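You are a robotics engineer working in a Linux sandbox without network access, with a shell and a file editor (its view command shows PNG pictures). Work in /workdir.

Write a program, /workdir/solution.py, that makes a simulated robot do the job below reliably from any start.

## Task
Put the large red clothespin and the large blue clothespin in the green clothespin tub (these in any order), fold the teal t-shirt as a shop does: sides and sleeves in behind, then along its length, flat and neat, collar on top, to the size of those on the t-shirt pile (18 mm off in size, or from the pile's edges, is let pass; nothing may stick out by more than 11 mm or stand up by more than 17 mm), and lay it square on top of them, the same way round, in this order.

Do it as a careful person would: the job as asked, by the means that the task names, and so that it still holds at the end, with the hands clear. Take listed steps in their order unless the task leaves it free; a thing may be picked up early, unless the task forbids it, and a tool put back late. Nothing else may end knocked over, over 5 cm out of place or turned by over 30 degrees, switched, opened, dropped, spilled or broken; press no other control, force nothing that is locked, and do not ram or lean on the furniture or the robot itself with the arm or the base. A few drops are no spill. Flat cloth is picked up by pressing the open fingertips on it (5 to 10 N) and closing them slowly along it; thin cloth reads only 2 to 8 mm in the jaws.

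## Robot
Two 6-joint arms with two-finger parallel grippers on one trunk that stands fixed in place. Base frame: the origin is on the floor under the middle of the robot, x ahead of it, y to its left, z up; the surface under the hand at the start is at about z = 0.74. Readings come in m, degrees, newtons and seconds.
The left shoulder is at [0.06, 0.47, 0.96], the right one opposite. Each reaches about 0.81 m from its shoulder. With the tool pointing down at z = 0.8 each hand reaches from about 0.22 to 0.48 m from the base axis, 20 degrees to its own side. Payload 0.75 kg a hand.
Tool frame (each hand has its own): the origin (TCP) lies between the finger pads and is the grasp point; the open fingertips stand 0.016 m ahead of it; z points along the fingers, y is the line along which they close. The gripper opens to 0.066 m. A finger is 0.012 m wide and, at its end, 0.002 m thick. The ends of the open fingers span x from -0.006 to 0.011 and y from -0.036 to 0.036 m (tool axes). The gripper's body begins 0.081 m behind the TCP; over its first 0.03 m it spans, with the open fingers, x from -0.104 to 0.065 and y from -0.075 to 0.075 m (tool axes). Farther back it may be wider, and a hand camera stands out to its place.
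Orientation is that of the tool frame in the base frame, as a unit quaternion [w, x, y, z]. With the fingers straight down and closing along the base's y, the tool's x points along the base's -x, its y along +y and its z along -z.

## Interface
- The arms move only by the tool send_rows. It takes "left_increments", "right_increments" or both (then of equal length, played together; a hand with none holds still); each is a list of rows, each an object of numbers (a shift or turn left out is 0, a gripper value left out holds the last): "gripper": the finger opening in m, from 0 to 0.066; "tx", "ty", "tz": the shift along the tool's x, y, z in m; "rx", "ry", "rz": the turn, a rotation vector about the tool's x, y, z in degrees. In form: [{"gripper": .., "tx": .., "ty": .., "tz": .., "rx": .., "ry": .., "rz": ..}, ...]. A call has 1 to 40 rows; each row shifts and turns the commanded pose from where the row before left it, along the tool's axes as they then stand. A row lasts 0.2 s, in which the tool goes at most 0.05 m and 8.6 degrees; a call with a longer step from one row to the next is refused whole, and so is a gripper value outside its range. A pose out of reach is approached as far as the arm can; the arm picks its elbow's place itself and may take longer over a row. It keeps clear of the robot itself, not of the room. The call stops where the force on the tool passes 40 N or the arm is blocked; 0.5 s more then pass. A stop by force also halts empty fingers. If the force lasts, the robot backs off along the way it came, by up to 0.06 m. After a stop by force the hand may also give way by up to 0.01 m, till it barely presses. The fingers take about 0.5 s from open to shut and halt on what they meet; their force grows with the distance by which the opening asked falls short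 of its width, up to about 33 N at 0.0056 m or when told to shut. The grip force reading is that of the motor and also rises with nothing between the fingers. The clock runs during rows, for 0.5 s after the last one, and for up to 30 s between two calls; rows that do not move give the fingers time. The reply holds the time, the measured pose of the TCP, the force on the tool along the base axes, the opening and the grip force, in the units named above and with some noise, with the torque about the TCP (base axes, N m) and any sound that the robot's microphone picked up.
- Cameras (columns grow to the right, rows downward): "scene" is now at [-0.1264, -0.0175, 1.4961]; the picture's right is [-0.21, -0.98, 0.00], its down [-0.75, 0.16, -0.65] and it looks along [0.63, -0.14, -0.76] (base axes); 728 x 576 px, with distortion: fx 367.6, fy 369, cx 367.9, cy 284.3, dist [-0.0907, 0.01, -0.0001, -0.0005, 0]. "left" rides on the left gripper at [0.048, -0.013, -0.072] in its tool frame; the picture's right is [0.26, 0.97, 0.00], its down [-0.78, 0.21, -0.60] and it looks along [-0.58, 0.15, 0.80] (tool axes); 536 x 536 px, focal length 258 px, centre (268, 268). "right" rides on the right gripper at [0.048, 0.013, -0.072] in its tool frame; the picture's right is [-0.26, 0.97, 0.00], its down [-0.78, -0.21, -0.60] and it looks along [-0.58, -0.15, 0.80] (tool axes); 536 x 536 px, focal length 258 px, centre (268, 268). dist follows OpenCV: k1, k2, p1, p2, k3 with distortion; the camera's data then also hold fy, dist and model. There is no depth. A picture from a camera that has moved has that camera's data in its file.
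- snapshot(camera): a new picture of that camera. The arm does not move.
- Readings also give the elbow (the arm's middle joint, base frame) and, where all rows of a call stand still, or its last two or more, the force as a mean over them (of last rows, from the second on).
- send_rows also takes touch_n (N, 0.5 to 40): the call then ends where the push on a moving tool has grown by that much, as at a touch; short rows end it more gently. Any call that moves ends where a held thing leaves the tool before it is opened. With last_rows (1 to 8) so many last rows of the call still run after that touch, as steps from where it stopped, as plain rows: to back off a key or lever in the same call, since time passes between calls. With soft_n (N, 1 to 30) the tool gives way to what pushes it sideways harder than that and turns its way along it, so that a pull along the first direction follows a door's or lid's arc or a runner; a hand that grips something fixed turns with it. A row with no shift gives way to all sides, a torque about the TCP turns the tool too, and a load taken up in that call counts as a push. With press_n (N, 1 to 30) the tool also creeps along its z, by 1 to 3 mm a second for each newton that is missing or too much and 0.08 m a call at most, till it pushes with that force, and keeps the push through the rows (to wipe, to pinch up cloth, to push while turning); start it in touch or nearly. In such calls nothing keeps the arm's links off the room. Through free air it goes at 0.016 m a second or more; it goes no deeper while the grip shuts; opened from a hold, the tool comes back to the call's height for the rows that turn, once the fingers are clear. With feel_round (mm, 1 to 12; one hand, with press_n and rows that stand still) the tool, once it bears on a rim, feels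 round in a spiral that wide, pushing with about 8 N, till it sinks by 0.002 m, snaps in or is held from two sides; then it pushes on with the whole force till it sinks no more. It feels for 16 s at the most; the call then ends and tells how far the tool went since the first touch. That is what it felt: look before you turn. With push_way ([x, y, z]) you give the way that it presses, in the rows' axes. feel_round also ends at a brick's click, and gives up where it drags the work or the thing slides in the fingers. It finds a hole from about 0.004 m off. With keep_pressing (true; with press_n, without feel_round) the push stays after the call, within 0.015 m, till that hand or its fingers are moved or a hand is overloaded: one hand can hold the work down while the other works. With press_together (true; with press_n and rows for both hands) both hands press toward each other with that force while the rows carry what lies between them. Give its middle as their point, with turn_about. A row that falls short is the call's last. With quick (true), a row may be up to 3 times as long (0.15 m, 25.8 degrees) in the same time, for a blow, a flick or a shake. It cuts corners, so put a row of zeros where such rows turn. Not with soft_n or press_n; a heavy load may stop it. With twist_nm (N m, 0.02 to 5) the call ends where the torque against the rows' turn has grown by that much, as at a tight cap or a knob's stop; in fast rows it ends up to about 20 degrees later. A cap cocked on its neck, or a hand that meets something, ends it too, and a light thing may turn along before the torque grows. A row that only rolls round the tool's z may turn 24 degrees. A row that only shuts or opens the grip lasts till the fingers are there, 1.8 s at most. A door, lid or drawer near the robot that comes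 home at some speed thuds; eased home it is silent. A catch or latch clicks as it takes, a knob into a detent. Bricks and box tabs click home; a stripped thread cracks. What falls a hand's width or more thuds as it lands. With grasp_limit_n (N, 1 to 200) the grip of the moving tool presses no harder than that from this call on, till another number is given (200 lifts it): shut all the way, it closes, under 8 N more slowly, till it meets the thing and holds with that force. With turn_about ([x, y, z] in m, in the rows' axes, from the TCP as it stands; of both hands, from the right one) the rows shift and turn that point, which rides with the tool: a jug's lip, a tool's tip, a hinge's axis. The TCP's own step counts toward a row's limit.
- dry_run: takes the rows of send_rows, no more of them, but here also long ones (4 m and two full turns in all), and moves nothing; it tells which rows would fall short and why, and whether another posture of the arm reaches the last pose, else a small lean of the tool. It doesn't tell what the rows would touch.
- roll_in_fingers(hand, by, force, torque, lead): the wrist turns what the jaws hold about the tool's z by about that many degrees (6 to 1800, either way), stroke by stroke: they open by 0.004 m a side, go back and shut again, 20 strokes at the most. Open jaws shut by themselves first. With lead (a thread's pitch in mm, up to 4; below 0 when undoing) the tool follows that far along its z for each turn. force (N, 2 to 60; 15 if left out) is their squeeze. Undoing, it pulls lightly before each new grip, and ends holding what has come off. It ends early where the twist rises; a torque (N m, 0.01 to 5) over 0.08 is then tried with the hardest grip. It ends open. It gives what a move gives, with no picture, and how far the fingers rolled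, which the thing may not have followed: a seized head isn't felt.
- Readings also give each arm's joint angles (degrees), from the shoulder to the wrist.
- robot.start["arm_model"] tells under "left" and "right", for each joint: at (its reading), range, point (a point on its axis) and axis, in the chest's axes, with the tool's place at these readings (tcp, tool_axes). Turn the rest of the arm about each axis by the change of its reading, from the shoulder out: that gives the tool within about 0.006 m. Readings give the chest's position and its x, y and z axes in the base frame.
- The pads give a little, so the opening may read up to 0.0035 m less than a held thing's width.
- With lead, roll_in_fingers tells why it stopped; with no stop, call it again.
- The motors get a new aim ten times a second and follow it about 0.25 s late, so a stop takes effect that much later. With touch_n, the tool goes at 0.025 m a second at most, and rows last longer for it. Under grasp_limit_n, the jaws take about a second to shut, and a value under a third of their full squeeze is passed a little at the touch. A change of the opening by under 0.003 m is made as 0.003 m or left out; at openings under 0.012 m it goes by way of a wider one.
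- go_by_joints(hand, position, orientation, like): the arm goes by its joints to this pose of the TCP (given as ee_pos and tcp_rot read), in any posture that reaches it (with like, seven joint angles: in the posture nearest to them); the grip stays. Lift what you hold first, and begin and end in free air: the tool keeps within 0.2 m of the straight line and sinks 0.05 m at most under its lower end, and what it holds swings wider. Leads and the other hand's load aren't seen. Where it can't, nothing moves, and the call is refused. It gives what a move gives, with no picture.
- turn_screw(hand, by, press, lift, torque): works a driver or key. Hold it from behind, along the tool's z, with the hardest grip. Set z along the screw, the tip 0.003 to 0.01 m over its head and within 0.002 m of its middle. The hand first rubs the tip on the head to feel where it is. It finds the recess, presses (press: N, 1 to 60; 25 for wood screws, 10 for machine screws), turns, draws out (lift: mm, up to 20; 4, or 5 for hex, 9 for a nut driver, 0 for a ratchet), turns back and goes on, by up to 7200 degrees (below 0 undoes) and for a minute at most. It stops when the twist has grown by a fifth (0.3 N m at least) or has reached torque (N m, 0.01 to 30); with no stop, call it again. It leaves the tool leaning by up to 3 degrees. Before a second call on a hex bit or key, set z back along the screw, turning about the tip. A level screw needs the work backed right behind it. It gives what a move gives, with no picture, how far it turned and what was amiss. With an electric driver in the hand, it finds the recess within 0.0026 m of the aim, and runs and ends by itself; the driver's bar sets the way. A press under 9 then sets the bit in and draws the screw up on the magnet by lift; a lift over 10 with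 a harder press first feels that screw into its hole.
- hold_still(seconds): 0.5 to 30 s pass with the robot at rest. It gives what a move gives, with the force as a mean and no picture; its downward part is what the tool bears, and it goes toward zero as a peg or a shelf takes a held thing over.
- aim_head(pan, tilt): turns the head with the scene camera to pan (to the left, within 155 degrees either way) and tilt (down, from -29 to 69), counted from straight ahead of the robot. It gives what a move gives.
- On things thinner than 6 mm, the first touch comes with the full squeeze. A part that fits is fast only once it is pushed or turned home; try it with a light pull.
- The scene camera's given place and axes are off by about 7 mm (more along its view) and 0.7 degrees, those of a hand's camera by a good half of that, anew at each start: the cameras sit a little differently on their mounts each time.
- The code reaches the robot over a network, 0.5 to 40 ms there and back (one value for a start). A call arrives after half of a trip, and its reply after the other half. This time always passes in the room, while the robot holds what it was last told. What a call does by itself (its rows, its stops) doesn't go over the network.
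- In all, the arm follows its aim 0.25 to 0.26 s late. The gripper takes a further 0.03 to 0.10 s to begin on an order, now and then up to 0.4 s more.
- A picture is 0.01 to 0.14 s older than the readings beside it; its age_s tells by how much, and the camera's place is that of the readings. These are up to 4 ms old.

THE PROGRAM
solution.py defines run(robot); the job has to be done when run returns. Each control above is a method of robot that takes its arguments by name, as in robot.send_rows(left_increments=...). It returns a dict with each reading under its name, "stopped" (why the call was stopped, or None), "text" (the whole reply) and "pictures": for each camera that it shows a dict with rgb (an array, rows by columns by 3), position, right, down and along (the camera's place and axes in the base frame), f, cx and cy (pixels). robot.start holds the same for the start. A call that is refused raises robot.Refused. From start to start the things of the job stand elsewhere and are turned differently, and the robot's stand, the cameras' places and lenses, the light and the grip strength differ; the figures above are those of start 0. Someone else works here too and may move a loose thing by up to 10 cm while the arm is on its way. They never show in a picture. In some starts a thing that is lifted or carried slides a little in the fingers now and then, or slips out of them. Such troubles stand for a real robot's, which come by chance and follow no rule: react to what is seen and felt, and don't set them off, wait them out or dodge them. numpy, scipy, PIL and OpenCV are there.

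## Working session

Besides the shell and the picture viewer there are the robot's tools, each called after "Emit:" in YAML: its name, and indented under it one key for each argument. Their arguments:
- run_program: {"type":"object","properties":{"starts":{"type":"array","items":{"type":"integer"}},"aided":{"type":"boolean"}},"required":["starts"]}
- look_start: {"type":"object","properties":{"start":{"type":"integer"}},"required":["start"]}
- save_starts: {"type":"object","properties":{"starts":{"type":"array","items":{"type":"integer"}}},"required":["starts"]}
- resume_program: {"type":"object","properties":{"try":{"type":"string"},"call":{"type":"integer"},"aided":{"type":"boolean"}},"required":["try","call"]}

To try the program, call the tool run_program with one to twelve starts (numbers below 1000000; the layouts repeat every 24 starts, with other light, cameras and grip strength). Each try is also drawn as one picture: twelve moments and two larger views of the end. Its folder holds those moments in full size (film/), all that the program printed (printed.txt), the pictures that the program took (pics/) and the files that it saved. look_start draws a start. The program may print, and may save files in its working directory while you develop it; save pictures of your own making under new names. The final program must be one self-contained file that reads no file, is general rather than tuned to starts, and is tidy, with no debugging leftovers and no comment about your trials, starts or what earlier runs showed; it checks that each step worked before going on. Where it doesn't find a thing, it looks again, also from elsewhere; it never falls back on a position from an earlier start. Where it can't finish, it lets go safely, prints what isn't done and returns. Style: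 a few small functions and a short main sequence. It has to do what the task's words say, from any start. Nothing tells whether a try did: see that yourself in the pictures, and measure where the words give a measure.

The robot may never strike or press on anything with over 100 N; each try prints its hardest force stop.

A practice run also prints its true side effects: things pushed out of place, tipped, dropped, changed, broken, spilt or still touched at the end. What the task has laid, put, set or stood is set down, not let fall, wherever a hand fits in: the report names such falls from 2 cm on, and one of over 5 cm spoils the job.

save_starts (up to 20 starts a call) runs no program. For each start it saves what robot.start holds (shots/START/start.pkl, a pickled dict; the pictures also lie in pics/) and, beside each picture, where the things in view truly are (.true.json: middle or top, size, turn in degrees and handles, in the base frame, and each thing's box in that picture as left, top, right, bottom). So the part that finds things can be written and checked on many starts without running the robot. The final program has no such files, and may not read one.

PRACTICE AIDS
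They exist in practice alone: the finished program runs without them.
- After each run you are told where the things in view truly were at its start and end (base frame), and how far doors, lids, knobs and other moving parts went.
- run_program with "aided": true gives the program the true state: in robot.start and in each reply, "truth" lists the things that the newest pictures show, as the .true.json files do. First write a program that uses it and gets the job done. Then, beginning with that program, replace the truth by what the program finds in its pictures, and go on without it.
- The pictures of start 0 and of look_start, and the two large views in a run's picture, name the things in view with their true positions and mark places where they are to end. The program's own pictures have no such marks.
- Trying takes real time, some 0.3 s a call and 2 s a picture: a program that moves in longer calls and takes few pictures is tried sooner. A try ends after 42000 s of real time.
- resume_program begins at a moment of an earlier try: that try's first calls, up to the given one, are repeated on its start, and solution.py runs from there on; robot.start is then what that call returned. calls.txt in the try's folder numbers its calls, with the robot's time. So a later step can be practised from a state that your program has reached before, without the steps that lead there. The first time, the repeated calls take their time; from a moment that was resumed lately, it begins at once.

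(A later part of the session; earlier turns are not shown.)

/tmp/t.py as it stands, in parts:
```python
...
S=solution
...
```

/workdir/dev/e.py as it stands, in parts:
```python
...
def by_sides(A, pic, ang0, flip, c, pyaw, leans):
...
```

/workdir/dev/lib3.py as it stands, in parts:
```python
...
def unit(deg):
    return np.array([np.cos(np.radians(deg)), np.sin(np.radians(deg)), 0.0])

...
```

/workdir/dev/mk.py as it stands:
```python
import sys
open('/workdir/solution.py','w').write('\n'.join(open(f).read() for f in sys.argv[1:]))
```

```bash
cd /workdir; cat dev/e.py; cat /tmp/t.py; cat dev/fake.py
```

```text
STARTS = [0, 1, 3, 4, 5, 6, 7, 10, 15, 16, 17, 23]
W, L = 0.215, 0.244

def square(h, p, yaw):
    way = near_angle(yaw, radial(h, p))
    return reach(h, p, yaw, toward=way if abs(way - radial(h, p)) < 50 else None)

def pair(mid, span, ang, z, yaws, least=0):
    return {h: reach(h, at(at(mid, 0) + unit(ang) * s * span / 2, z), yaws[h], least) for h, s in SIDE.items()}

def edge_line(C, ang, side, lo=0.04, hi=0.19):
    for _ in range(3):
        U, V = C @ unit(ang), C @ unit(ang + 90)
        u0 = np.percentile(U, 6)
        band = (U > u0 + lo) & (U < u0 + hi)
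        k = band & (side * (V - (V[band].max() + V[band].min()) / 2) > 0)
        ang += np.degrees(np.polyfit(U[k], V[k], 1)[0])
    return unit(ang) * u0 + unit(ang + 90) * np.median((C @ unit(ang + 90))[k]), ang

def collar(C, o, u, v):
    V = (C - o) @ v; mid = V[(C @ u) > (C @ u).max() - 0.03]; mid = (mid.max() + mid.min()) / 2
    a, b = (tip(C[(s * (V - mid) > 0.02) & (s * (V - mid) < 0.09)], u, 0.003) for s in (1, -1))
    print('collar', a, b, float(np.linalg.norm(a - b)), float((a + b - 2 * o) @ v / 2))
    return (a + b) / 2

def push_pile(A, c, yaw, goal, gyaw, tilt):
    turn = np.radians(gyaw - yaw); mean = (yaw + gyaw) / 2
    step = (goal - c) / np.sinc(turn / 2 / np.pi)
    du, dv = step @ unit(mean), step @ unit(mean + 90); s = np.sign(dv)
    if abs(dv) < 0.01: return
    e = np.clip((0.008 * turn - s * W / 2 * du) / dv, -0.06, 0.06); print('push', du, dv, turn, e)
    poses = []
    for t, back in [(0, 0.035)] + [(t, 0.004) for t in np.linspace(0, 1, 8)]:
        a = yaw + t * (gyaw - yaw); m = (yaw + a) / 2
        p = c + (unit(m) * du + unit(m + 90) * dv) * t * np.sinc(t * turn / 2 / np.pi) + unit(a) * e - unit(a + 90) * s * (W / 2 + back + 0.012)
        poses.append(landed(pose_at(p, a + 90, tilt, a + 90 * s), 0, TABLE + 0.010))
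    A.play(dict(right=moved('right', poses[0], UP * 0.12), right_grip=0.066), dict(right=poses[0], step=0.03), *[dict(right=p, step=0.02) for p in poses[1:]],
           dict(right=shifted(poses[-1], -unit(gyaw + 90) * s * 0.025)), dict(right=moved('right', poses[-1], UP * 0.12 - unit(gyaw + 90) * s * 0.025)))

def see_pile(A, tag):
    A.play(dict(right=reach('right', [0.60, -0.60, 1.12], 0)))
    pic = A.snap(tag=tag); c, yaw, a, b = pile_of(pic); print('pile', c, yaw, a, b)
    return c, yaw, pic


def ends(C, o, u, v, across):
    d = abs((C - o) @ v - across); k = d < d.min() + 0.006
    return ((C[k] - o) @ u).min(), ((C[k] - o) @ u).max()

def leaning(h, p, yaw, lean, toward, tilt=0.0):
    """closing across `yaw`, leaning by `lean` toward a heading, and about the closing axis as far as reach needs"""
    way = near_angle(yaw, radial(h, p))
    pose = pose_at(p, yaw, lean, toward) + np.r_[0, 0, 0, 0, tilt * unit(way)[:2]]
    tried = moved(h, pose, toward=way)
    return tried if strain(h, tried) <= 0 and np.hypot(*tried[4:]) < 48 else moved(h, pose)

def turn_across(A, pic, near, y0):
    C = cloth(pic); o, ang, half, length = strip_frame(C, 180); print('frame', o, ang, half, length)
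    u, v = unit(ang), -unit(ang + 90)
    lo, hi = ends(C, o, u, v, 0.15)
    pts = {'left': o + v * (half - 0.016) + u * (lo + 0.016), 'right': o + v * 0.145 + u * min(hi - 0.012, o[0] - near - 0.005)}
    while np.linalg.norm((pts['left'] - SHOULDER['left'])[:2]) > 0.695: pts['left'] += u * 0.003
    P = {h: reach(h, at(p, 0.76)) for h, p in pts.items()}
    for k in range(2):
        if pinch(A, P, 0.04, scene=pic): break
    span = np.linalg.norm(pts['left'] - pts['right']); a0 = ang - 180
    yaws = lambda a: {h: P[h][3] + (a - a0) * 0.5 for h in HANDS}
    m = (pts['left'] + pts['right']) / 2; y0 -= span / 2
    A.play(pair(m, span, a0 + 10, 0.90, yaws(a0 + 10)), pair([0.48, 0.06], span, 50, 1.15, yaws(50), 20), pair([0.68, y0], span, 92, 1.20, yaws(90), 20), dict(rows=2),
           *[{**pair([near + x, y0], span, 92, z, yaws(90)), 'step': 0.04} for x, z in ((0.36, 1.10), (0.18, 0.91), (0.04, 0.79), (0, 0.768))])
    let_go(A)
    return A.snap(tag='R')

def take_fold_line(A, pic, tag, bite, folded=False):
    for k in range(3):
        C = cloth(pic); o, ang = edge_line(C, -90, 1, 0.04, 0.33 if folded else 0.19); u, v = unit(ang), unit(ang + 90)
        if folded:
            collar(C, o, u, v); vs = vh = -0.008
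        else:
            o = o - v * 0.1725; neck = collar(C, o, u, v); vs = np.clip((neck - o) @ v, -0.015, 0.015) + W / 2 - 0.002; vh = W / 2 - 0.007
        pts = {'left': o + v * vh + u * (ends(C, o, u, v, vh - 0.012 * folded)[0] + 0.014), 'right': o + v * vs + u * (ends(C, o, u, v, vs - 0.006 * folded)[1] - 0.017)}
        yaws = {h: ang + 90 - 90 * s for h, s in SIDE.items()}
        ok = pinch(A, {h: square(h, at(p, 0.76), yaws[h]) for h, p in pts.items()}, bite + 0.006 * k, scene=pic, tag=f'{tag}{k}')
        if ok and A.width('left') > 0.0033 or k == 2: break
        let_go(A, 0.05); pic = A.snap()
    pts = {h: p + A.off[h] for h, p in pts.items()}
    return (pts['left'] + pts['right']) / 2, np.linalg.norm(pts['left'] - pts['right']) + 0.014, ang

def z_fold(A, pic, far, y0, e, low, tag, bite, folded):
    m, span, ang = take_fold_line(A, pic, tag, bite, folded); y0 -= span / 2; yaws = {'left': -90, 'right': 90}
    leg = lambda x, z, step=0.03: {**pair([far + x, y0], span, 90, 0.756 + z, yaws), 'step': step}
    A.play({**pair([m[0] - 0.04, m[1]], span, ang + 180, 0.90, yaws), 'step': 0.035}, leg(-0.04, 0.39, 0.04), leg(e + 0.18, 0.41), dict(rows=3))
    A.snap(tag=tag + 'hang')
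    A.play(leg(e + 0.13, 0.385, 0.025), leg(e + 0.08, 0.355, 0.025), leg(e, 0.275), leg(e - 0.085, 0.195), leg(e - 0.07, 0.165))
    A.snap(tag=tag + 'mid')
    A.play(leg(-0.12, 0.10 - low), leg(-0.06, 0.05 - low * 0.7, 0.02), leg(0, 0.012, 0.02))
    let_go(A, 0.022)
    return A.snap(tag=tag)

def first_side(A, pic, near, y0, bite):
    m, span, ang = take_fold_line(A, pic, 'B', bite); y0 -= span / 2; yaws = {'left': -90, 'right': 90}
    A.play({**pair([m[0] - 0.04, m[1]], span, ang + 180, 0.90, yaws), 'step': 0.035}, pair([0.52, y0], span, 90, 1.15, yaws), pair([0.68, y0], span, 90, 1.17, yaws, 20), dict(rows=2))
    A.snap(tag='Bhang')
    A.play(*[{**pair([near + x, y0], span, 90, z, yaws), 'step': 0.035} for x, z in ((0.33, 1.07), (0.16, 0.90), (0.04, 0.795), (0, 0.772))])
    let_go(A, 0.022)
    return A.snap(tag='B')

def second_side(A, pic):
    C = cloth(pic); o, ang = edge_line(C, -90, -1, 0.05, 0.36); u, v = unit(ang), unit(ang + 90); print('near edge', o, ang)
    corner, cuff = tip(C[(C - o) @ u < 0.15], v - u, 0.006), tip(C[(C - o) @ u > 0.2], unit(ang + 80), 0.004)
    ring = C[abs(np.linalg.norm(C - cuff, axis=1) - 0.07) < 0.003]; top = heading(cuff - tip(ring, u, 0.003)); print('corner', corner, 'cuff', cuff, top)
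    pts = {'left': corner - v * 0.011 + u * 0.008, 'right': cuff - unit(top) * 0.016 + unit(top + 90) * 0.006}
    yaw0 = {'left': ang + 90, 'right': top}
    pinch(A, {h: square(h, at(p, 0.76), yaw0[h]) for h, p in pts.items()}, 0.03, scene=pic, tag='A')
    turn = {'left': -170 - yaw0['left'], 'right': 180 - 2 * (top - ang - 90)}
    legs = []
    for t in (0.15, 0.35, 0.55, 0.75, 0.9, 1.0):
        leg = {'step': 0.03}
        for h, p in pts.items():
            d = (p - o) @ v - (0.2 if h == 'left' else 0.212)
            q = p + A.off[h] - v * (2 * d - (0.012 if h == 'left' else -0.008)) * (1 - np.cos(np.pi * t)) / 2
            leg[h] = reach(h, at(q, 0.758 + 0.012 * t + 0.8 * d * np.sin(np.pi * t)), yaw0[h] + turn[h] * t)
        legs.append(leg)
    A.play(*legs)
    let_go(A, 0.022)
    return A.snap(tag='A')

def end_over(A, pic, hem):
    """hem=1: hem onto the collar, left hand far; hem=0: collar onto the hem, left hand near"""
    C = cloth(pic, TABLE + 0.008); o, ang, half, length = strip_frame(C, -90, 0.04, 0.36); print('strip', o, ang, half, length)
    u, v = unit(ang), unit(ang + 90)
    if hem:
        pts = {h: tip(C[(C - o) @ u < 0.1], v * s - u, 0.006) + u * 0.014 - v * s * 0.008 for h, s in SIDE.items()}
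        yaw0 = {'left': ang, 'right': ang + 180}; flap = 0.218
    else:
        u, v, o = -u, -v, o + u * length
        pts = {h: tip(C[(C - o) @ u < 0.1], v * s - u * 0.8, 0.004) + u * 0.012 - v * s * 0.006 for h, s in SIDE.items()}
        yaw0 = {'left': ang, 'right': ang + 180}; flap = L - np.mean([(p - o) @ u for p in pts.values()])
    turn = lambda h, t: 180 * SIDE[h] * np.clip((t - (0.5 if h == 'left' and hem else 0.15)) / 0.42, 0, 1)
    pinch(A, {h: leaning(h, at(p, 0.76), yaw0[h], 10, heading(-v * SIDE[h])) for h, p in pts.items()}, 0.036, scene=pic, tag='H', thick=0.008)
    span = np.linalg.norm(pts['left'] - pts['right']) - 0.004; m = (pts['left'] + pts['right']) / 2
    line = lambda y: m + u * (y - m[1]) / u[1]
    def leg(p, z, t, step=0.03):
        return {**{h: reach(h, at(p + A.off[h] + v * s * span / 2, z), yaw0[h] + turn(h, t)) for h, s in SIDE.items()}, 'step': step}
    if hem: A.play(leg(line(0.21), 0.86, 0.2), leg(line(0.235), 1.01, 0.4), leg(line(0.17), 0.99, 0.5))
    else: A.play(leg(line(-0.21), 0.86, 0.2), leg(line(-0.235), 0.98, 0.4), leg(line(-0.15), 0.97, 0.5))
    C = cloth(A.snap(tag='Hapex'))
    far = at(A.truth['neck'], 0) + u * 0.013 if hem else at(np.mean(A.truth['own_corners'][:2], 0), 0) + u * 0.006
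    far = m + u * ((far - m) @ u); print('far end', far, tip(C, u, 0.004))
    end = far - u * (0.035 if hem else L - flap + 0.008)
    A.play(leg(end - u * flap * 0.62, 0.76 + flap * 0.74, 0.65), leg(end - u * flap * 0.22, 0.77 + flap * 0.33, 0.9), leg(end - u * 0.01, 0.80, 1, 0.02), leg(end, 0.782, 1, 0.02))
    let_go(A, 0.025)
    return A.snap(tag='H')

def hang_and_lay(A, pts, yaw0, turn, end, ang, top, tag, first=0.0):
    """lift by the fold, turn, and lay toward the robot so that the fold ends at `end`"""
    pts = {h: p + A.off[h] for h, p in pts.items()}
    m, span, a0 = (pts['left'] + pts['right']) / 2, np.linalg.norm(pts['left'] - pts['right']) + 0.006, heading(pts['left'] - pts['right'])
    a1 = near_angle(ang + 90, a0 + turn, 360); w = unit(ang)
    def leg(p, z, t, step=0.03):
        a = a0 + (a1 - a0) * t
        return {**{h: moved(h, pose_at(at(at(p, 0) + unit(a) * s * span / 2, z), yaw0[h] + a - a0, 15 * t, a - 90 * (1 + s))) for h, s in SIDE.items()}, 'step': step}
    back = unit(a0 - 90) * first
    A.play(leg(m + back * 0.4, 0.88, 0), leg(m + back, 1.03, 0), dict(rows=1))
    A.snap(tag=tag + 'up')
    A.play(leg((m + end + w * 0.29) / 2, top + 0.30, 0.7 if turn else 0.5), leg(end + w * 0.30, top + 0.295, 1), dict(rows=3))
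    A.snap(tag=tag + 'hang'); A.snap('right', tag + 'hangr')
    A.play(*[leg(end + w * x, top + 0.016 + z, 1, 0.022) for x, z in ((0.265, 0.245), (0.225, 0.215), (0.12, 0.115), (0.04, 0.05), (0, 0.018))])
    let_go(A, 0.025)

def by_middle(A, pic, along):
    C = cloth(pic, TABLE + 0.008); o, ang, half, length = strip_frame(C, -90, 0.08, 0.36); print('strip', o, ang, half, length)
    u, v = unit(ang), unit(ang + 90); um = length / 2 - 0.005
    edge = ends(C, o, v, u, um); inset = 0.016 if along else 0.008
    pts = {'left': o + u * um + v * (edge[1] - inset), 'right': o + u * um + v * (edge[0] + inset)}
    yaw0 = {h: ang + (90 if along else 0) for h in HANDS}
    P = {h: leaning(h, at(p, 0.76), yaw0[h], 0 if along else 8, heading(-v * SIDE[h]), 15 * (along and h == 'right')) for h, p in pts.items()}
    pinch(A, P, 0.04, scene=pic, tag='M', thick=0.008)
    hang_and_lay(A, pts, yaw0, 90, np.array([0.34, 0.09, 0]), 0, TABLE, 'M')
    return A.snap(tag='pack')

def by_fold(A, pic, ang0, yaw0, turn, end, ang1, top, tag):
    C = cloth(pic, TABLE + 0.012); o, ang, half, length = strip_frame(C, ang0, 0.03, 0.15); print('pack', o, ang, half, length)
    u, v = unit(ang), unit(ang + 90)
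    pts = {h: o + v * s * (half - 0.02) + u * (ends(C, o, u, v, s * (half - 0.025))[0] + 0.008) for h, s in SIDE.items()}
    yaw0 = {h: ang + y for h, y in yaw0.items()}
    P = {h: leaning(h, at(p, 0.76), yaw0[h], 10, ang, 15 * (ang0 == 90 and h == 'left')) for h, p in pts.items()}
    pinch(A, P, 0.045, scene=pic, tag=tag, thick=0.012)
    hang_and_lay(A, pts, yaw0, turn, end, ang1, top, tag, 0.12)

def trail_round(A, pic):
    C = cloth(pic, TABLE + 0.012); o, ang, half, length = strip_frame(C, -90, 0.03, 0.15); print('pack', o, ang, half, length)
    u, v = unit(ang), unit(ang + 90); p = o + v * 0.025 + u * (ends(C, o, u, v, 0.025)[0] + 0.008)
    pinch(A, {'left': leaning('left', at(p, 0.76), ang + 90, 10, ang)}, 0.045, scene=pic, tag='U', thick=0.012)
    legs = []; yaw = ang + 90
    for k in range(7):
        p = p + unit(yaw + 90 - 55) * 0.034; yaw -= 10
        legs.append(dict(left=reach('left', at(p, 0.785), yaw), step=0.02))
    A.play(*legs, dict(left=shifted(legs[-1]['left'], -UP * 0.012)))
    let_go(A, 0.025)
    return A.snap(tag='pack')

def by_sides(A, pic, ang0, flip, c, pyaw, leans):
    C = cloth(pic, TABLE + 0.012); o, ang, half, length = strip_frame(C, ang0, 0.06, 0.17); print('pack', o, ang, half, length)
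    u, v = unit(ang), unit(ang + 90); length = ((C - o) @ u).max()
    along = 0.045 if flip else length - 0.05
    edge = ends(C, o, v, u, along); edge = {'left': edge[1], 'right': edge[0]}
    for k, lean in enumerate(leans):
        opening = 0.055 if lean < 25 else 0.05
        pts = {h: o + u * along + v * (edge[h] - s * (opening / 2 * np.cos(np.radians(lean)) - 0.008 + 0.008 * (lean > 40))) for h, s in SIDE.items()}
        yaw0 = {h: ang - 180 * s * flip for h, s in SIDE.items()}
        P = {h: moved(h, pose_at(at(p, 0.76), yaw0[h], lean, ang - 90 * SIDE[h])) for h, p in pts.items()}
        pinch(A, P, opening, scene=pic, tag=f'T{k}', thick=0.016)
        pts = {h: p + A.off[h] for h, p in pts.items()}
        span = np.linalg.norm(pts['left'] - pts['right']) - 0.006; m = (pts['left'] + pts['right']) / 2
        def leg(p, z, a, t, tilt, step=0.03):
            return {**{h: moved(h, pose_at(at(at(p, 0) + unit(a + 90) * s * span / 2, z), yaw0[h] + a - ang + 180 * s * flip * t, tilt, a - 90 * s)) for h, s in SIDE.items()}, 'step': step}
        d = u if flip else -u
        A.play(leg(m + d * 0.015, 0.84, ang, 0.05, lean, 0.02), dict(rows=1)); A.snap(tag=f'T{k}up'); [A.snap(h, f'T{k}up{h[0]}') for h in HANDS]
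        if min(p[2] for p in A.truth['own_corners'] + [A.truth['neck']]) > 0.748 and A.truth['neck'][2] > 0.765 or k == len(leans) - 1: break
        A.play(leg(m, 0.775, ang, 0, lean, 0.02)); let_go(A, 0.04); pic = A.snap(tag=f'T{k}back')
    hang = (length - 0.045 if flip else length - 0.05); w = unit(pyaw); start = c - w * (L / 2 + 0.005); top = 0.782 + 0.016
    A.play(leg(m + d * 0.10, 0.77 + hang, ang, 0.4, 65), leg(m + d * 0.10, top + hang + 0.05, ang, 0.5, 70), leg(start + w * 0.0, top + hang + 0.04, pyaw, 0.55, 70), dict(rows=2))
    A.snap(tag='Thang')
    A.play(*[leg(start + w * (hang + 0.005) * x, top + 0.012 + hang * z, pyaw, t, tilt, 0.02) for x, z, t, tilt in ((0.02, 0.97, 0.55, 70), (0.3, 0.78, 0.65, 65), (0.62, 0.5, 0.8, 58), (0.9, 0.18, 0.95, 50), (1.0, 0.0, 1, 48))])
    A.snap(tag='Tlaid')
    A.play({**{h: shifted(A.cmd[h], UP * 0.006) for h in HANDS}, 'left_grip': 0.025, 'right_grip': 0.025, 'rows': 2},
           {**{h: shifted(A.cmd[h], UP * 0.015 + unit(pyaw + 90) * s * 0.035) for h, s in SIDE.items()}, 'step': 0.015})
    park(A)

def run(robot):
    A = Arms(robot)
    T = {t['name']: t for t in robot.start['truth']}
    k = STARTS.index(LAYOUT[tuple(T['peg tub']['top'][:2])])
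    plan = 'ZZHZZZCCHZHZ'[k]; j = 'ZZHZZZCCHZHZ'[:k].count(plan); bite = (0.036, 0.046)[k % 2]
    print('variant', plan, j, bite)
    A.call('aim_head', pan=0, tilt=46)
    park(A)
    pic = A.snap(tag='start'); view = top_view(pic, 0.752); front = table_front(pic)
    seen = [GRID[largest(colour_mask(view, c) * (GRID[..., 1] < 0.42) * (GRID[..., 1] > -0.1)) > 0].mean(0) for c in ('red', 'blue')]
    A.fix = at(np.mean([T[f'large {c} clothespin']['centre'][:2] for c in ('red', 'blue')], 0) - np.mean(seen, 0), 0); print('fix', A.fix, 'front', front)
    near = max(0.285, front + A.fix[0] + 0.025)
    clear_table(A, T); park(A, ['left'])
    open_by_sleeves(A)
    pic = open_by_hem(A)
    pic = turn_across(A, pic, near, 0.19)
    if plan == 'Z':
        e = (-0.155, -0.175)[j % 2]
        for i in range(3):
            pic = z_fold(A, pic, near + 0.225, 0.26, e, (0, 0.035)[j // 2 % 2], f'Z{i}', bite, i > 0)
            o, ang, half, length = strip_frame(cloth(pic), -90, 0.04, 0.36); print('Z result', e, 2 * half, ang, length)
            if abs(2 * half - 0.208) < 0.014: break
            e += np.clip(2 * (2 * half - 0.208), -0.03, 0.03) * (2 * half < 0.235 or 0.5)
        pic = by_middle(A, pic, j % 3 != 1)
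    else:
        pic = second_side(A, first_side(A, pic, near + 0.01, 0.19 if plan == 'H' else 0.23, bite))
        pic = end_over(A, pic, plan == 'H')
        if plan == 'H': pic = trail_round(A, pic)
        else:
            by_fold(A, pic, 90, {'left': -90, 'right': -90}, -90, np.array([0.34, 0.09, 0]), 0, TABLE, 'M'); pic = A.snap(tag='pack')
    c, yaw, _ = see_pile(A, 'p0')
    left = cloth(pic)[:, 1].min() - 0.045
    for i in range(2):
        goal = np.array([near + 0.13, left - W / 2 - 0.01, 0])
        if abs(c[1] - goal[1]) < 0.025: break
        push_pile(A, c, yaw, goal, 0, 15)
        c, yaw, pic = see_pile(A, 'p1')
    park(A, ['right']); pic = A.snap(tag='pack2')
    leans = [(15, 30, 45), (30, 45, 15), (45, 30, 15)][j % 3]
    if plan == 'H': by_sides(A, pic, 20, 1, c, yaw, leans)
    elif j % 2: by_sides(A, pic, 0, 0, c, yaw, leans)
    else: by_fold(A, pic, 0, {'left': 90, 'right': -90}, 0, c - unit(yaw) * (L / 2 - 0.004), yaw, 0.781, 'T')
    A.snap(tag='end')
    A.play(dict(right=reach('right', at(c - unit(yaw) * 0.10, 0.98), yaw), right_grip=0.066)); A.snap('right', 'endr')
import sys,glob; sys.path[:0]=['/workdir','/workdir/dev']
from fake import *
from view import tagged
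import solution, cv2
S=solution
S.offset=lambda *a: np.zeros(3)
base=tagged('/workdir/runs/013_start0','flat')
def synth(poly,pile=None):
    p=dict(base); im=np.zeros_like(p['rgb']); im[:]=p['white'].astype(np.uint8)
    uv=S.project(p,np.c_[poly,np.full(len(poly),0.745)]); cv2.fillPoly(im,[(uv*16).astype(np.int32)],(70,150,150),shift=4)
    if pile is not None:
        q=np.array([pile+S.unit(5)[:2]*a*0.122+S.unit(95)[:2]*b*0.107 for a,b in ((1,1),(1,-1),(-1,-1),(-1,1))])
        cv2.fillPoly(im,[(S.project(p,np.c_[q,np.full(4,0.78)])*16).astype(np.int32)],(225,115,50),shift=4)
    p['rgb']=im; return p
half=[(0,0.172),(0.26,0.172),(0.255,0.2),(0.36,0.25),(0.415,0.165),(0.447,0.1075),(0.48,0.055),(0.466,0.02)]
sh=np.array(half+[(u,-v) for u,v in half[::-1]])
def pics(cam,tag):
    tr=None; pile=np.array([0.42,-0.45]); poly=np.array([[0.9,0],[0.91,0],[0.9,0.01]]); plan='ZZHZZZCCHZHZ'[K]
    if tag=='hang': tr=[dict(name='teal t',own_corners=[[0.343,0.081,0.894],[0.433,0.05,1.08],[0.42,-0.013,1.372],[0.435,0.0,0.894]],neck=[0,0,0],lies_open=0,top_z=0)]
    elif tag=='lay1': tr=[dict(name='teal t',own_corners=[[0.56,0.19,0.74],[0.62,-0.13,0.74],[0.42,-0.013,1.372],[0.435,0.0,0.894]],neck=[0.3,0,0],lies_open=0,top_z=0)]
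    elif tag=='Hapex': tr=[dict(name='teal t',own_corners=[[0.35,0.11,0.8],[0.45,0.11,0.8]],neck=[0.39,-0.10,0.8],lies_open=0,top_z=0)]
    elif tag not in ('start','heap'): tr=[dict(name='x')]
    y0={'Z':0.28,'H':0.205,'C':0.245}[plan]
    if tag=='flat': poly=np.c_[0.71-sh[:,0],sh[:,1]]
    if tag=='R': poly=np.c_[0.27+0.17+np.maximum(sh[:,1],-0.172),0.205-sh[:,0]]
    if tag=='B': poly=np.c_[0.285+0.1075+np.maximum(sh[:,1],-0.1075),y0-sh[:,0]]
    if tag in('A','Z0','Z1','Z2'): poly=np.c_[0.295+0.1075+np.clip(sh[:,1],-0.1075,0.1075)*(1.15 if tag=='Z0' else 1),y0-sh[:,0]]
    pk=np.c_[np.maximum(sh[:,0],0.236)-0.236,np.clip(sh[:,1],-0.1075,0.1075)]
    if tag in('H','Hapex'): poly=np.c_[0.3925+pk[:,1],0.13-pk[:,0] if plan=='H' else -0.13+pk[:,0]]
    if tag in('pack','pack2','p1'): poly=np.array([0.6,0.11])-pk[:,:1]*S.unit(20)[:2]+pk[:,1:]*S.unit(110)[:2] if plan=='H' else pk+[0.33,0.09]
    if tag=='p1': pile=np.array([0.415,-0.25 if plan=='H' else -0.18])
    if tag=='start': return tagged(f'/workdir/runs/013_start{N}','start'),None
    return synth(poly,pile),tr
for N,K in [(0,int(a)) for a in sys.argv[1:]]:
    S.STARTS=[-1]*12; S.STARTS[K]=N
    R=Fake(N,pics); solution.run(R); print(K,R.r['t'])
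"""Run solution.py against a kinematic stand-in that replays given pictures."""
import sys, pickle, json, os, numpy as np
sys.path.insert(0,'/workdir/dev'); from cam import load
from scipy.spatial.transform import Rotation as Rot
class Fake:
    class Refused(Exception): pass
    def __init__(s,n,pics):
        s.start=pickle.load(open(f'/workdir/shots/{n}/start.pkl','rb')); s.truth=json.load(open(f'/workdir/shots/{n}/pics/000_scene.true.json'))['things']
        s.start['truth']=s.truth; s.r=dict(s.start); s.pics=pics; s.rows=0; s.tag=None
    def aim_head(s,**k): return s.r
    def send_rows(s,**k):
        s.r=dict(s.r); s.r['stopped']=None; s.r['text']=''
        for h in ('left','right'):
            rows=k.get(h+'_increments',[]); assert len(rows)<=40
            p=np.array(s.r[h+'_ee_pos'],float); R=Rot.from_quat(np.roll(s.r[h+'_tcp_rot'],-1))
            for row in rows:
                t=[row.get(a,0) for a in ('tx','ty','tz')]; w=[row.get(a,0) for a in ('rx','ry','rz')]
                assert np.linalg.norm(t)<=0.05 and np.linalg.norm(w)<=8.6,(t,w)
                p=p+R.apply(t); R=R*Rot.from_rotvec(w,degrees=True)
                if 'gripper' in row: assert 0<=row['gripper']<=0.066; s.r[h+'_grip_width']=max(row['gripper'],0.004)
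                sh=np.array([0.06,0.47 if h=='left' else -0.47,0.96]); d=np.linalg.norm(p-R.apply([0,0,0.2])-sh)
                if d>0.596: print('FAR',h,np.round(p,3),round(d,3))
                w=p-R.apply([0,0,0.2])-sh; yw=np.degrees(np.arctan2(w[1],w[0])); el=np.degrees(np.arcsin(w[2]/d)-np.arccos(min((d*d-0.0035)/(0.6*d),1)))
                F=Rot.from_euler('ZY',[yw,-(90+el)],degrees=True)*Rot.from_matrix(np.diag([-1.,1,-1])); q=(F.inv()*R).as_euler('ZYZ',degrees=True)
                if abs(q[0])>110 or q[1]<12 or q[1]>122 or abs(q[2])>165: print('WRIST',h,np.round(p,3),np.round(q),'t',s.r['t'])
                body=p+R.apply([[x,y,-0.081] for x in (-0.104,0.065) for y in (-0.075,0.075)])
                if body[:,2].min()<0.742: print('LOW',h,np.round(p,3),round(body[:,2].min(),3))
                if ((body[:,0]<0.17)&(body[:,2]<0.835)).any(): print('PLATE',h,np.round(p,3))
            s.r[h+'_ee_pos']=list(p); s.r[h+'_tcp_rot']=list(np.roll(R.as_quat(),1))
        s.rows+=max(len(v) for a,v in k.items() if a.endswith('increments')); s.r['t']=round(s.r['t']+0.5+0.2*max(len(v) for a,v in k.items() if a.endswith('increments')),1)
        return s.r
    def snapshot(s,camera):
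        tag=sys._getframe(2).f_locals.get('tag')
        p,tr=s.pics(camera,tag)
        return {'pictures':{camera:p},'truth':tr or s.truth}
```

```bash
cd /workdir; python3 dev/mk.py dev/lib3.py dev/e.py; mkdir -p /tmp/w; cd /tmp/w; python3 /tmp/t.py 2 8 2>&1 | head -60; cat /workdir/dev/view.py
```

```text
WRIST right [0.435 0.008 0.874] [ 111.   57. -138.] t 34.7
WRIST right [0.435 0.008 0.887] [ 110.   57. -137.] t 34.7
WRIST left [0.374 0.147 0.797] [-54.  18. 169.] t 185.5
WRIST right [ 0.441 -0.064  0.843] [  32.   61. -170.] t 185.5
WRIST right [ 0.445 -0.047  0.836] [  33.   61. -176.] t 185.5
WRIST right [ 0.445 -0.047  0.797] [  34.   58. -179.] t 185.5
WRIST left [0.374 0.147 0.79 ] [-56.  18. 172.] t 191.4
WRIST left [0.374 0.147 0.78 ] [-61.  17. 177.] t 191.4
WRIST left [0.374 0.147 0.77 ] [ -66.   16. -178.] t 191.4
WRIST left [0.374 0.147 0.759] [ -71.   16. -173.] t 191.4
WRIST left [0.374 0.147 0.754] [ -73.   15. -170.] t 191.4
WRIST left [0.374 0.147 0.749] [ -76.   15. -168.] t 191.4
WRIST left [0.374 0.147 0.744] [ -78.   15. -165.] t 191.4
WRIST right [ 0.445 -0.047  0.79 ] [  35.   57. -180.] t 191.4
WRIST right [ 0.445 -0.047  0.78 ] [ 35.  56. 179.] t 191.4
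WRIST right [ 0.445 -0.047  0.77 ] [ 35.  55. 179.] t 191.4
WRIST right [ 0.445 -0.047  0.759] [ 36.  54. 178.] t 191.4
WRIST right [ 0.445 -0.047  0.754] [ 36.  54. 177.] t 191.4
WRIST right [ 0.445 -0.047  0.749] [ 36.  54. 177.] t 191.4
WRIST right [ 0.445 -0.047  0.744] [ 36.  53. 177.] t 191.4
WRIST right [ 0.445 -0.047  0.744] [ 36.  53. 177.] t 191.4
WRIST left [0.378 0.146 0.763] [ -67.   16. -178.] t 193.5
WRIST left [0.382 0.145 0.782] [-57.  18. 170.] t 193.5
WRIST right [ 0.448 -0.043  0.763] [  35.   55. -179.] t 193.5
WRIST right [ 0.45  -0.04   0.782] [  34.   57. -176.] t 193.5
WRIST right [ 0.452 -0.037  0.802] [  33.   60. -172.] t 193.5
WRIST right [ 0.455 -0.034  0.821] [  32.   62. -168.] t 193.5
WRIST left [0.384 0.139 0.791] [-52.  19. 166.] t 195.2
WRIST left [0.38  0.137 0.775] [-59.  17. 175.] t 195.2
WRIST right [ 0.454 -0.032  0.824] [  32.   63. -168.] t 195.2
WRIST right [ 0.45  -0.033  0.808] [  33.   60. -172.] t 195.2
WRIST right [ 0.447 -0.034  0.791] [  34.   58. -176.] t 195.2
WRIST right [ 0.443 -0.035  0.775] [  35.   56. -179.] t 195.2
WRIST left [0.38  0.137 0.776] [-59.  17. 174.] t 196.5
WRIST left [0.38  0.137 0.778] [-58.  17. 173.] t 196.5
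WRIST right [ 0.443 -0.035  0.777] [  35.   56. -179.] t 196.5
WRIST right [ 0.443 -0.035  0.778] [  35.   56. -179.] t 196.5
WRIST right [ 0.443 -0.035  0.813] [  33.   59. -177.] t 197.4
WRIST right [ 0.443 -0.035  0.848] [  32.   63. -174.] t 197.4
WRIST right [ 0.439 -0.053  0.854] [  31.   62. -167.] t 197.4
WRIST left [0.37  0.187 0.858] [-75.  24. 176.] t 203.5
WRIST left [0.371 0.173 0.851] [ -83.   24. -170.] t 203.5
WRIST left [0.375 0.146 0.8  ] [-114.   26. -129.] t 203.5
WRIST right [ 0.432 -0.098  0.858] [  46.   60. -170.] t 203.5
WRIST right [ 0.436 -0.081  0.851] [  48.   60. -178.] t 203.5
WRIST right [ 0.44  -0.063  0.845] [ 50.  61. 175.] t 203.5
WRIST right [ 0.445 -0.046  0.839] [ 52.  61. 168.] t 203.5
WRIST left [0.375 0.146 0.793] [-116.   26. -126.] t 209.4
WRIST left [0.375 0.146 0.783] [-119.   27. -123.] t 209.4
WRIST left [0.375 0.146 0.772] [-121.   28. -120.] t 209.4
WRIST left [0.375 0.146 0.762] [-124.   29. -117.] t 209.4
WRIST left [0.375 0.146 0.756] [-125.   29. -115.] t 209.4
WRIST left [0.375 0.146 0.75 ] [-127.   30. -114.] t 209.4
WRIST left [0.375 0.146 0.743] [-128.   30. -112.] t 209.4
WRIST left [0.375 0.146 0.741] [-128.   30. -112.] t 209.4
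WRIST left [0.378 0.145 0.758] [-124.   29. -118.] t 211.5
WRIST left [0.382 0.144 0.774] [-119.   27. -125.] t 211.5
WRIST left [0.385 0.142 0.791] [-113.   26. -133.] t 211.5
WRIST right [ 0.449 -0.039  0.774] [ 54.  57. 166.] t 211.5
WRIST right [ 0.45  -0.036  0.791] [ 53.  59. 169.] t 211.5
"""view.py run starts tags [x0 x1 y0 y1 res z]: top views of tagged pictures, one row a start"""
import sys, glob, os; sys.path.insert(0,'/workdir/dev')
from cam import *
def tagged(d,t):
    f=f'{d}/tag_{t}.npz'
    if not os.path.exists(f): return None
    return {k:(v if v.ndim else float(v)) for k,v in np.load(f).items()}
def panel(d,t,box):
    x0,x1,y0,y1,res,z=box; raw=t.startswith('@'); p=tagged(d,t.lstrip('@'))
    H,W=len(np.arange(x1,x0,-res)),len(np.arange(y1,y0,-res))
    if p is None: return np.zeros((H,W,3),np.uint8)
    if raw:
        im=p['rgb']
        if im.shape[1]>600: im=im[20:450,150:650]
        im=cv2.resize(im,(W,H),interpolation=cv2.INTER_AREA)
    else:
        im=ortho(p,z,x0,x1,y0,y1,res)
        for x in np.arange(-1,1.01,0.1):
            r=int(round((x1-x)/res)); c=int(round((y1-x)/res))
            if 0<=r<H: im[r,::6]=(255,0,255)
            if 0<=c<W: im[::6,c]=(255,0,255)
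    im=im.copy(); cv2.putText(im,d.split('start')[-1]+' '+t,(3,13),0,0.45,(0,0,0),1,cv2.LINE_AA)
    return im[:,:,::-1]
if __name__=='__main__':
    run=sys.argv[1]; starts=sys.argv[2].split(','); tags=sys.argv[3].split(',')
    box=[0.2,0.8,-0.33,0.33,0.0025,0.745]; cols=int(os.environ.get('COLS',0))
    for k,v in enumerate(sys.argv[4:]): box[k]=float(v)
    if starts==['all']: starts=sorted([d.split('start')[-1] for d in glob.glob(f'/workdir/runs/{run}_start*')],key=int)
    ims=[panel(f'/workdir/runs/{run}_start{s}',t,box) for s in starts for t in tags]
    cols=cols or len(tags)
    while len(ims)%cols: ims.append(np.zeros_like(ims[0]))
    cv2.imwrite('/tmp/m.png',np.vstack([np.hstack(ims[k:k+cols]) for k in range(0,len(ims),cols)]))
```

```bash
cd /workdir; python3 - <<'E'
s=open('dev/e.py').read()
s=s.replace("for k in range(7):\n        p = p + unit(yaw + 90 - 55) * 0.034; yaw -= 10","for k in range(9):\n        p = p + unit(yaw + 90 - 62) * 0.030; yaw -= 10")
s=s.replace("by_sides(A, pic, 20, 1, c, yaw, leans)","by_sides(A, pic, 5, 1, c, yaw, leans[::-1] if leans[0] == 15 else leans)")
open('dev/e.py','w').write(s)
s=open('/tmp/t.py').read()
s=s.replace("S.unit(20)[:2]+pk[:,1:]*S.unit(110)[:2]","S.unit(0)[:2]+pk[:,1:]*S.unit(90)[:2]").replace("[0.6,0.11]","[0.6,0.08]")
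open('/tmp/t.py','w').write(s)
E
python3 dev/mk.py dev/lib3.py dev/e.py; cd /tmp/w; rm -f log.txt; python3 /tmp/t.py 2 2>&1 | awk 'NR%3==0' | head -40; grep -n -A3 "pinched U" log.txt | cut -c1-200
```

```text
WRIST left [0.387 0.24  0.866] [-54.  46. 170.] t 178.1
WRIST right [ 0.394 -0.054  0.852] [  57.   37. -168.] t 178.1
WRIST right [ 0.4   -0.014  0.8  ] [ 69.  34. 167.] t 178.1
WRIST right [ 0.409 -0.006  0.791] [ 68.  34. 172.] t 185.7
WRIST right [0.417 0.001 0.84 ] [  59.   38. -172.] t 185.7
WRIST right [0.41  0.001 0.808] [ 65.  35. 177.] t 187.6
WRIST right [0.402 0.001 0.777] [ 71.  33. 166.] t 188.9
WRIST left [0.392 0.214 0.867] [-57.  45. 177.] t 189.8
WRIST right [0.402 0.001 0.848] [ 60.  37. 179.] t 189.8
WRIST left [0.396 0.202 0.843] [-41.  41. 175.] t 195.5
WRIST left [0.399 0.188 0.79 ] [ -51.   35. -167.] t 200.8
WRIST left [0.409 0.182 0.802] [ -47.   37. -177.] t 202.9
WRIST left [0.416 0.178 0.84 ] [-41.  41. 172.] t 202.9
WRIST left [0.404 0.177 0.791] [ -49.   35. -172.] t 204.6
WRIST left [0.401 0.177 0.778] [ -52.   33. -167.] t 205.9
WRIST left [0.398 0.191 0.855] [-39.  42. 171.] t 206.8
128:pinched U [0.004]
129-#77 t=149.1 r=1 l [0.649 0.077 0.773] [-90  31 -21] err=[0 0 0] F=[-0.2, -0.3, 0.4] w=0.004
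130-#78 t=150.0 r=1 l [0.649 0.077 0.776] [-90  31 -21] err=[0 0 0] F=[-0.2, -0.3, 0.4] w=0.025
131-#78 t=150.0 r=1 r [ 0.33  -0.5    1.003] [0 0 0] err=[0 0 0] F=[0.2, 0.8, 0.0] w=0.025
```

```bash
cd /workdir; sed -i "s/ZZHZZZCCHZHZ/ZZCZZZCCCZCZ/g" dev/e.py /tmp/t.py; sed -i "s/by_sides(A, pic, 5, 1, c, yaw, leans\[::-1\] if leans\[0\] == 15 else leans)/by_sides(A, pic, 5, 1, c, yaw, leans)/" dev/e.py; python3 dev/mk.py dev/lib3.py dev/e.py; cd /tmp/w; rm -f log.txt; python3 /tmp/t.py 0 1 2 6 7 2>&1 | head -40
```

```text
WRIST right [0.435 0.008 0.874] [ 111.   57. -138.] t 34.7
WRIST right [0.435 0.008 0.887] [ 110.   57. -137.] t 34.7
0 183.8
WRIST right [0.435 0.008 0.874] [ 111.   57. -138.] t 34.7
WRIST right [0.435 0.008 0.887] [ 110.   57. -137.] t 34.7
1 210.4
WRIST right [0.435 0.008 0.874] [ 111.   57. -138.] t 34.7
WRIST right [0.435 0.008 0.887] [ 110.   57. -137.] t 34.7
2 197.3
WRIST right [0.435 0.008 0.874] [ 111.   57. -138.] t 34.7
WRIST right [0.435 0.008 0.887] [ 110.   57. -137.] t 34.7
6 223.9
WRIST right [0.435 0.008 0.874] [ 111.   57. -138.] t 34.7
WRIST right [0.435 0.008 0.887] [ 110.   57. -137.] t 34.7
7 197.3
```

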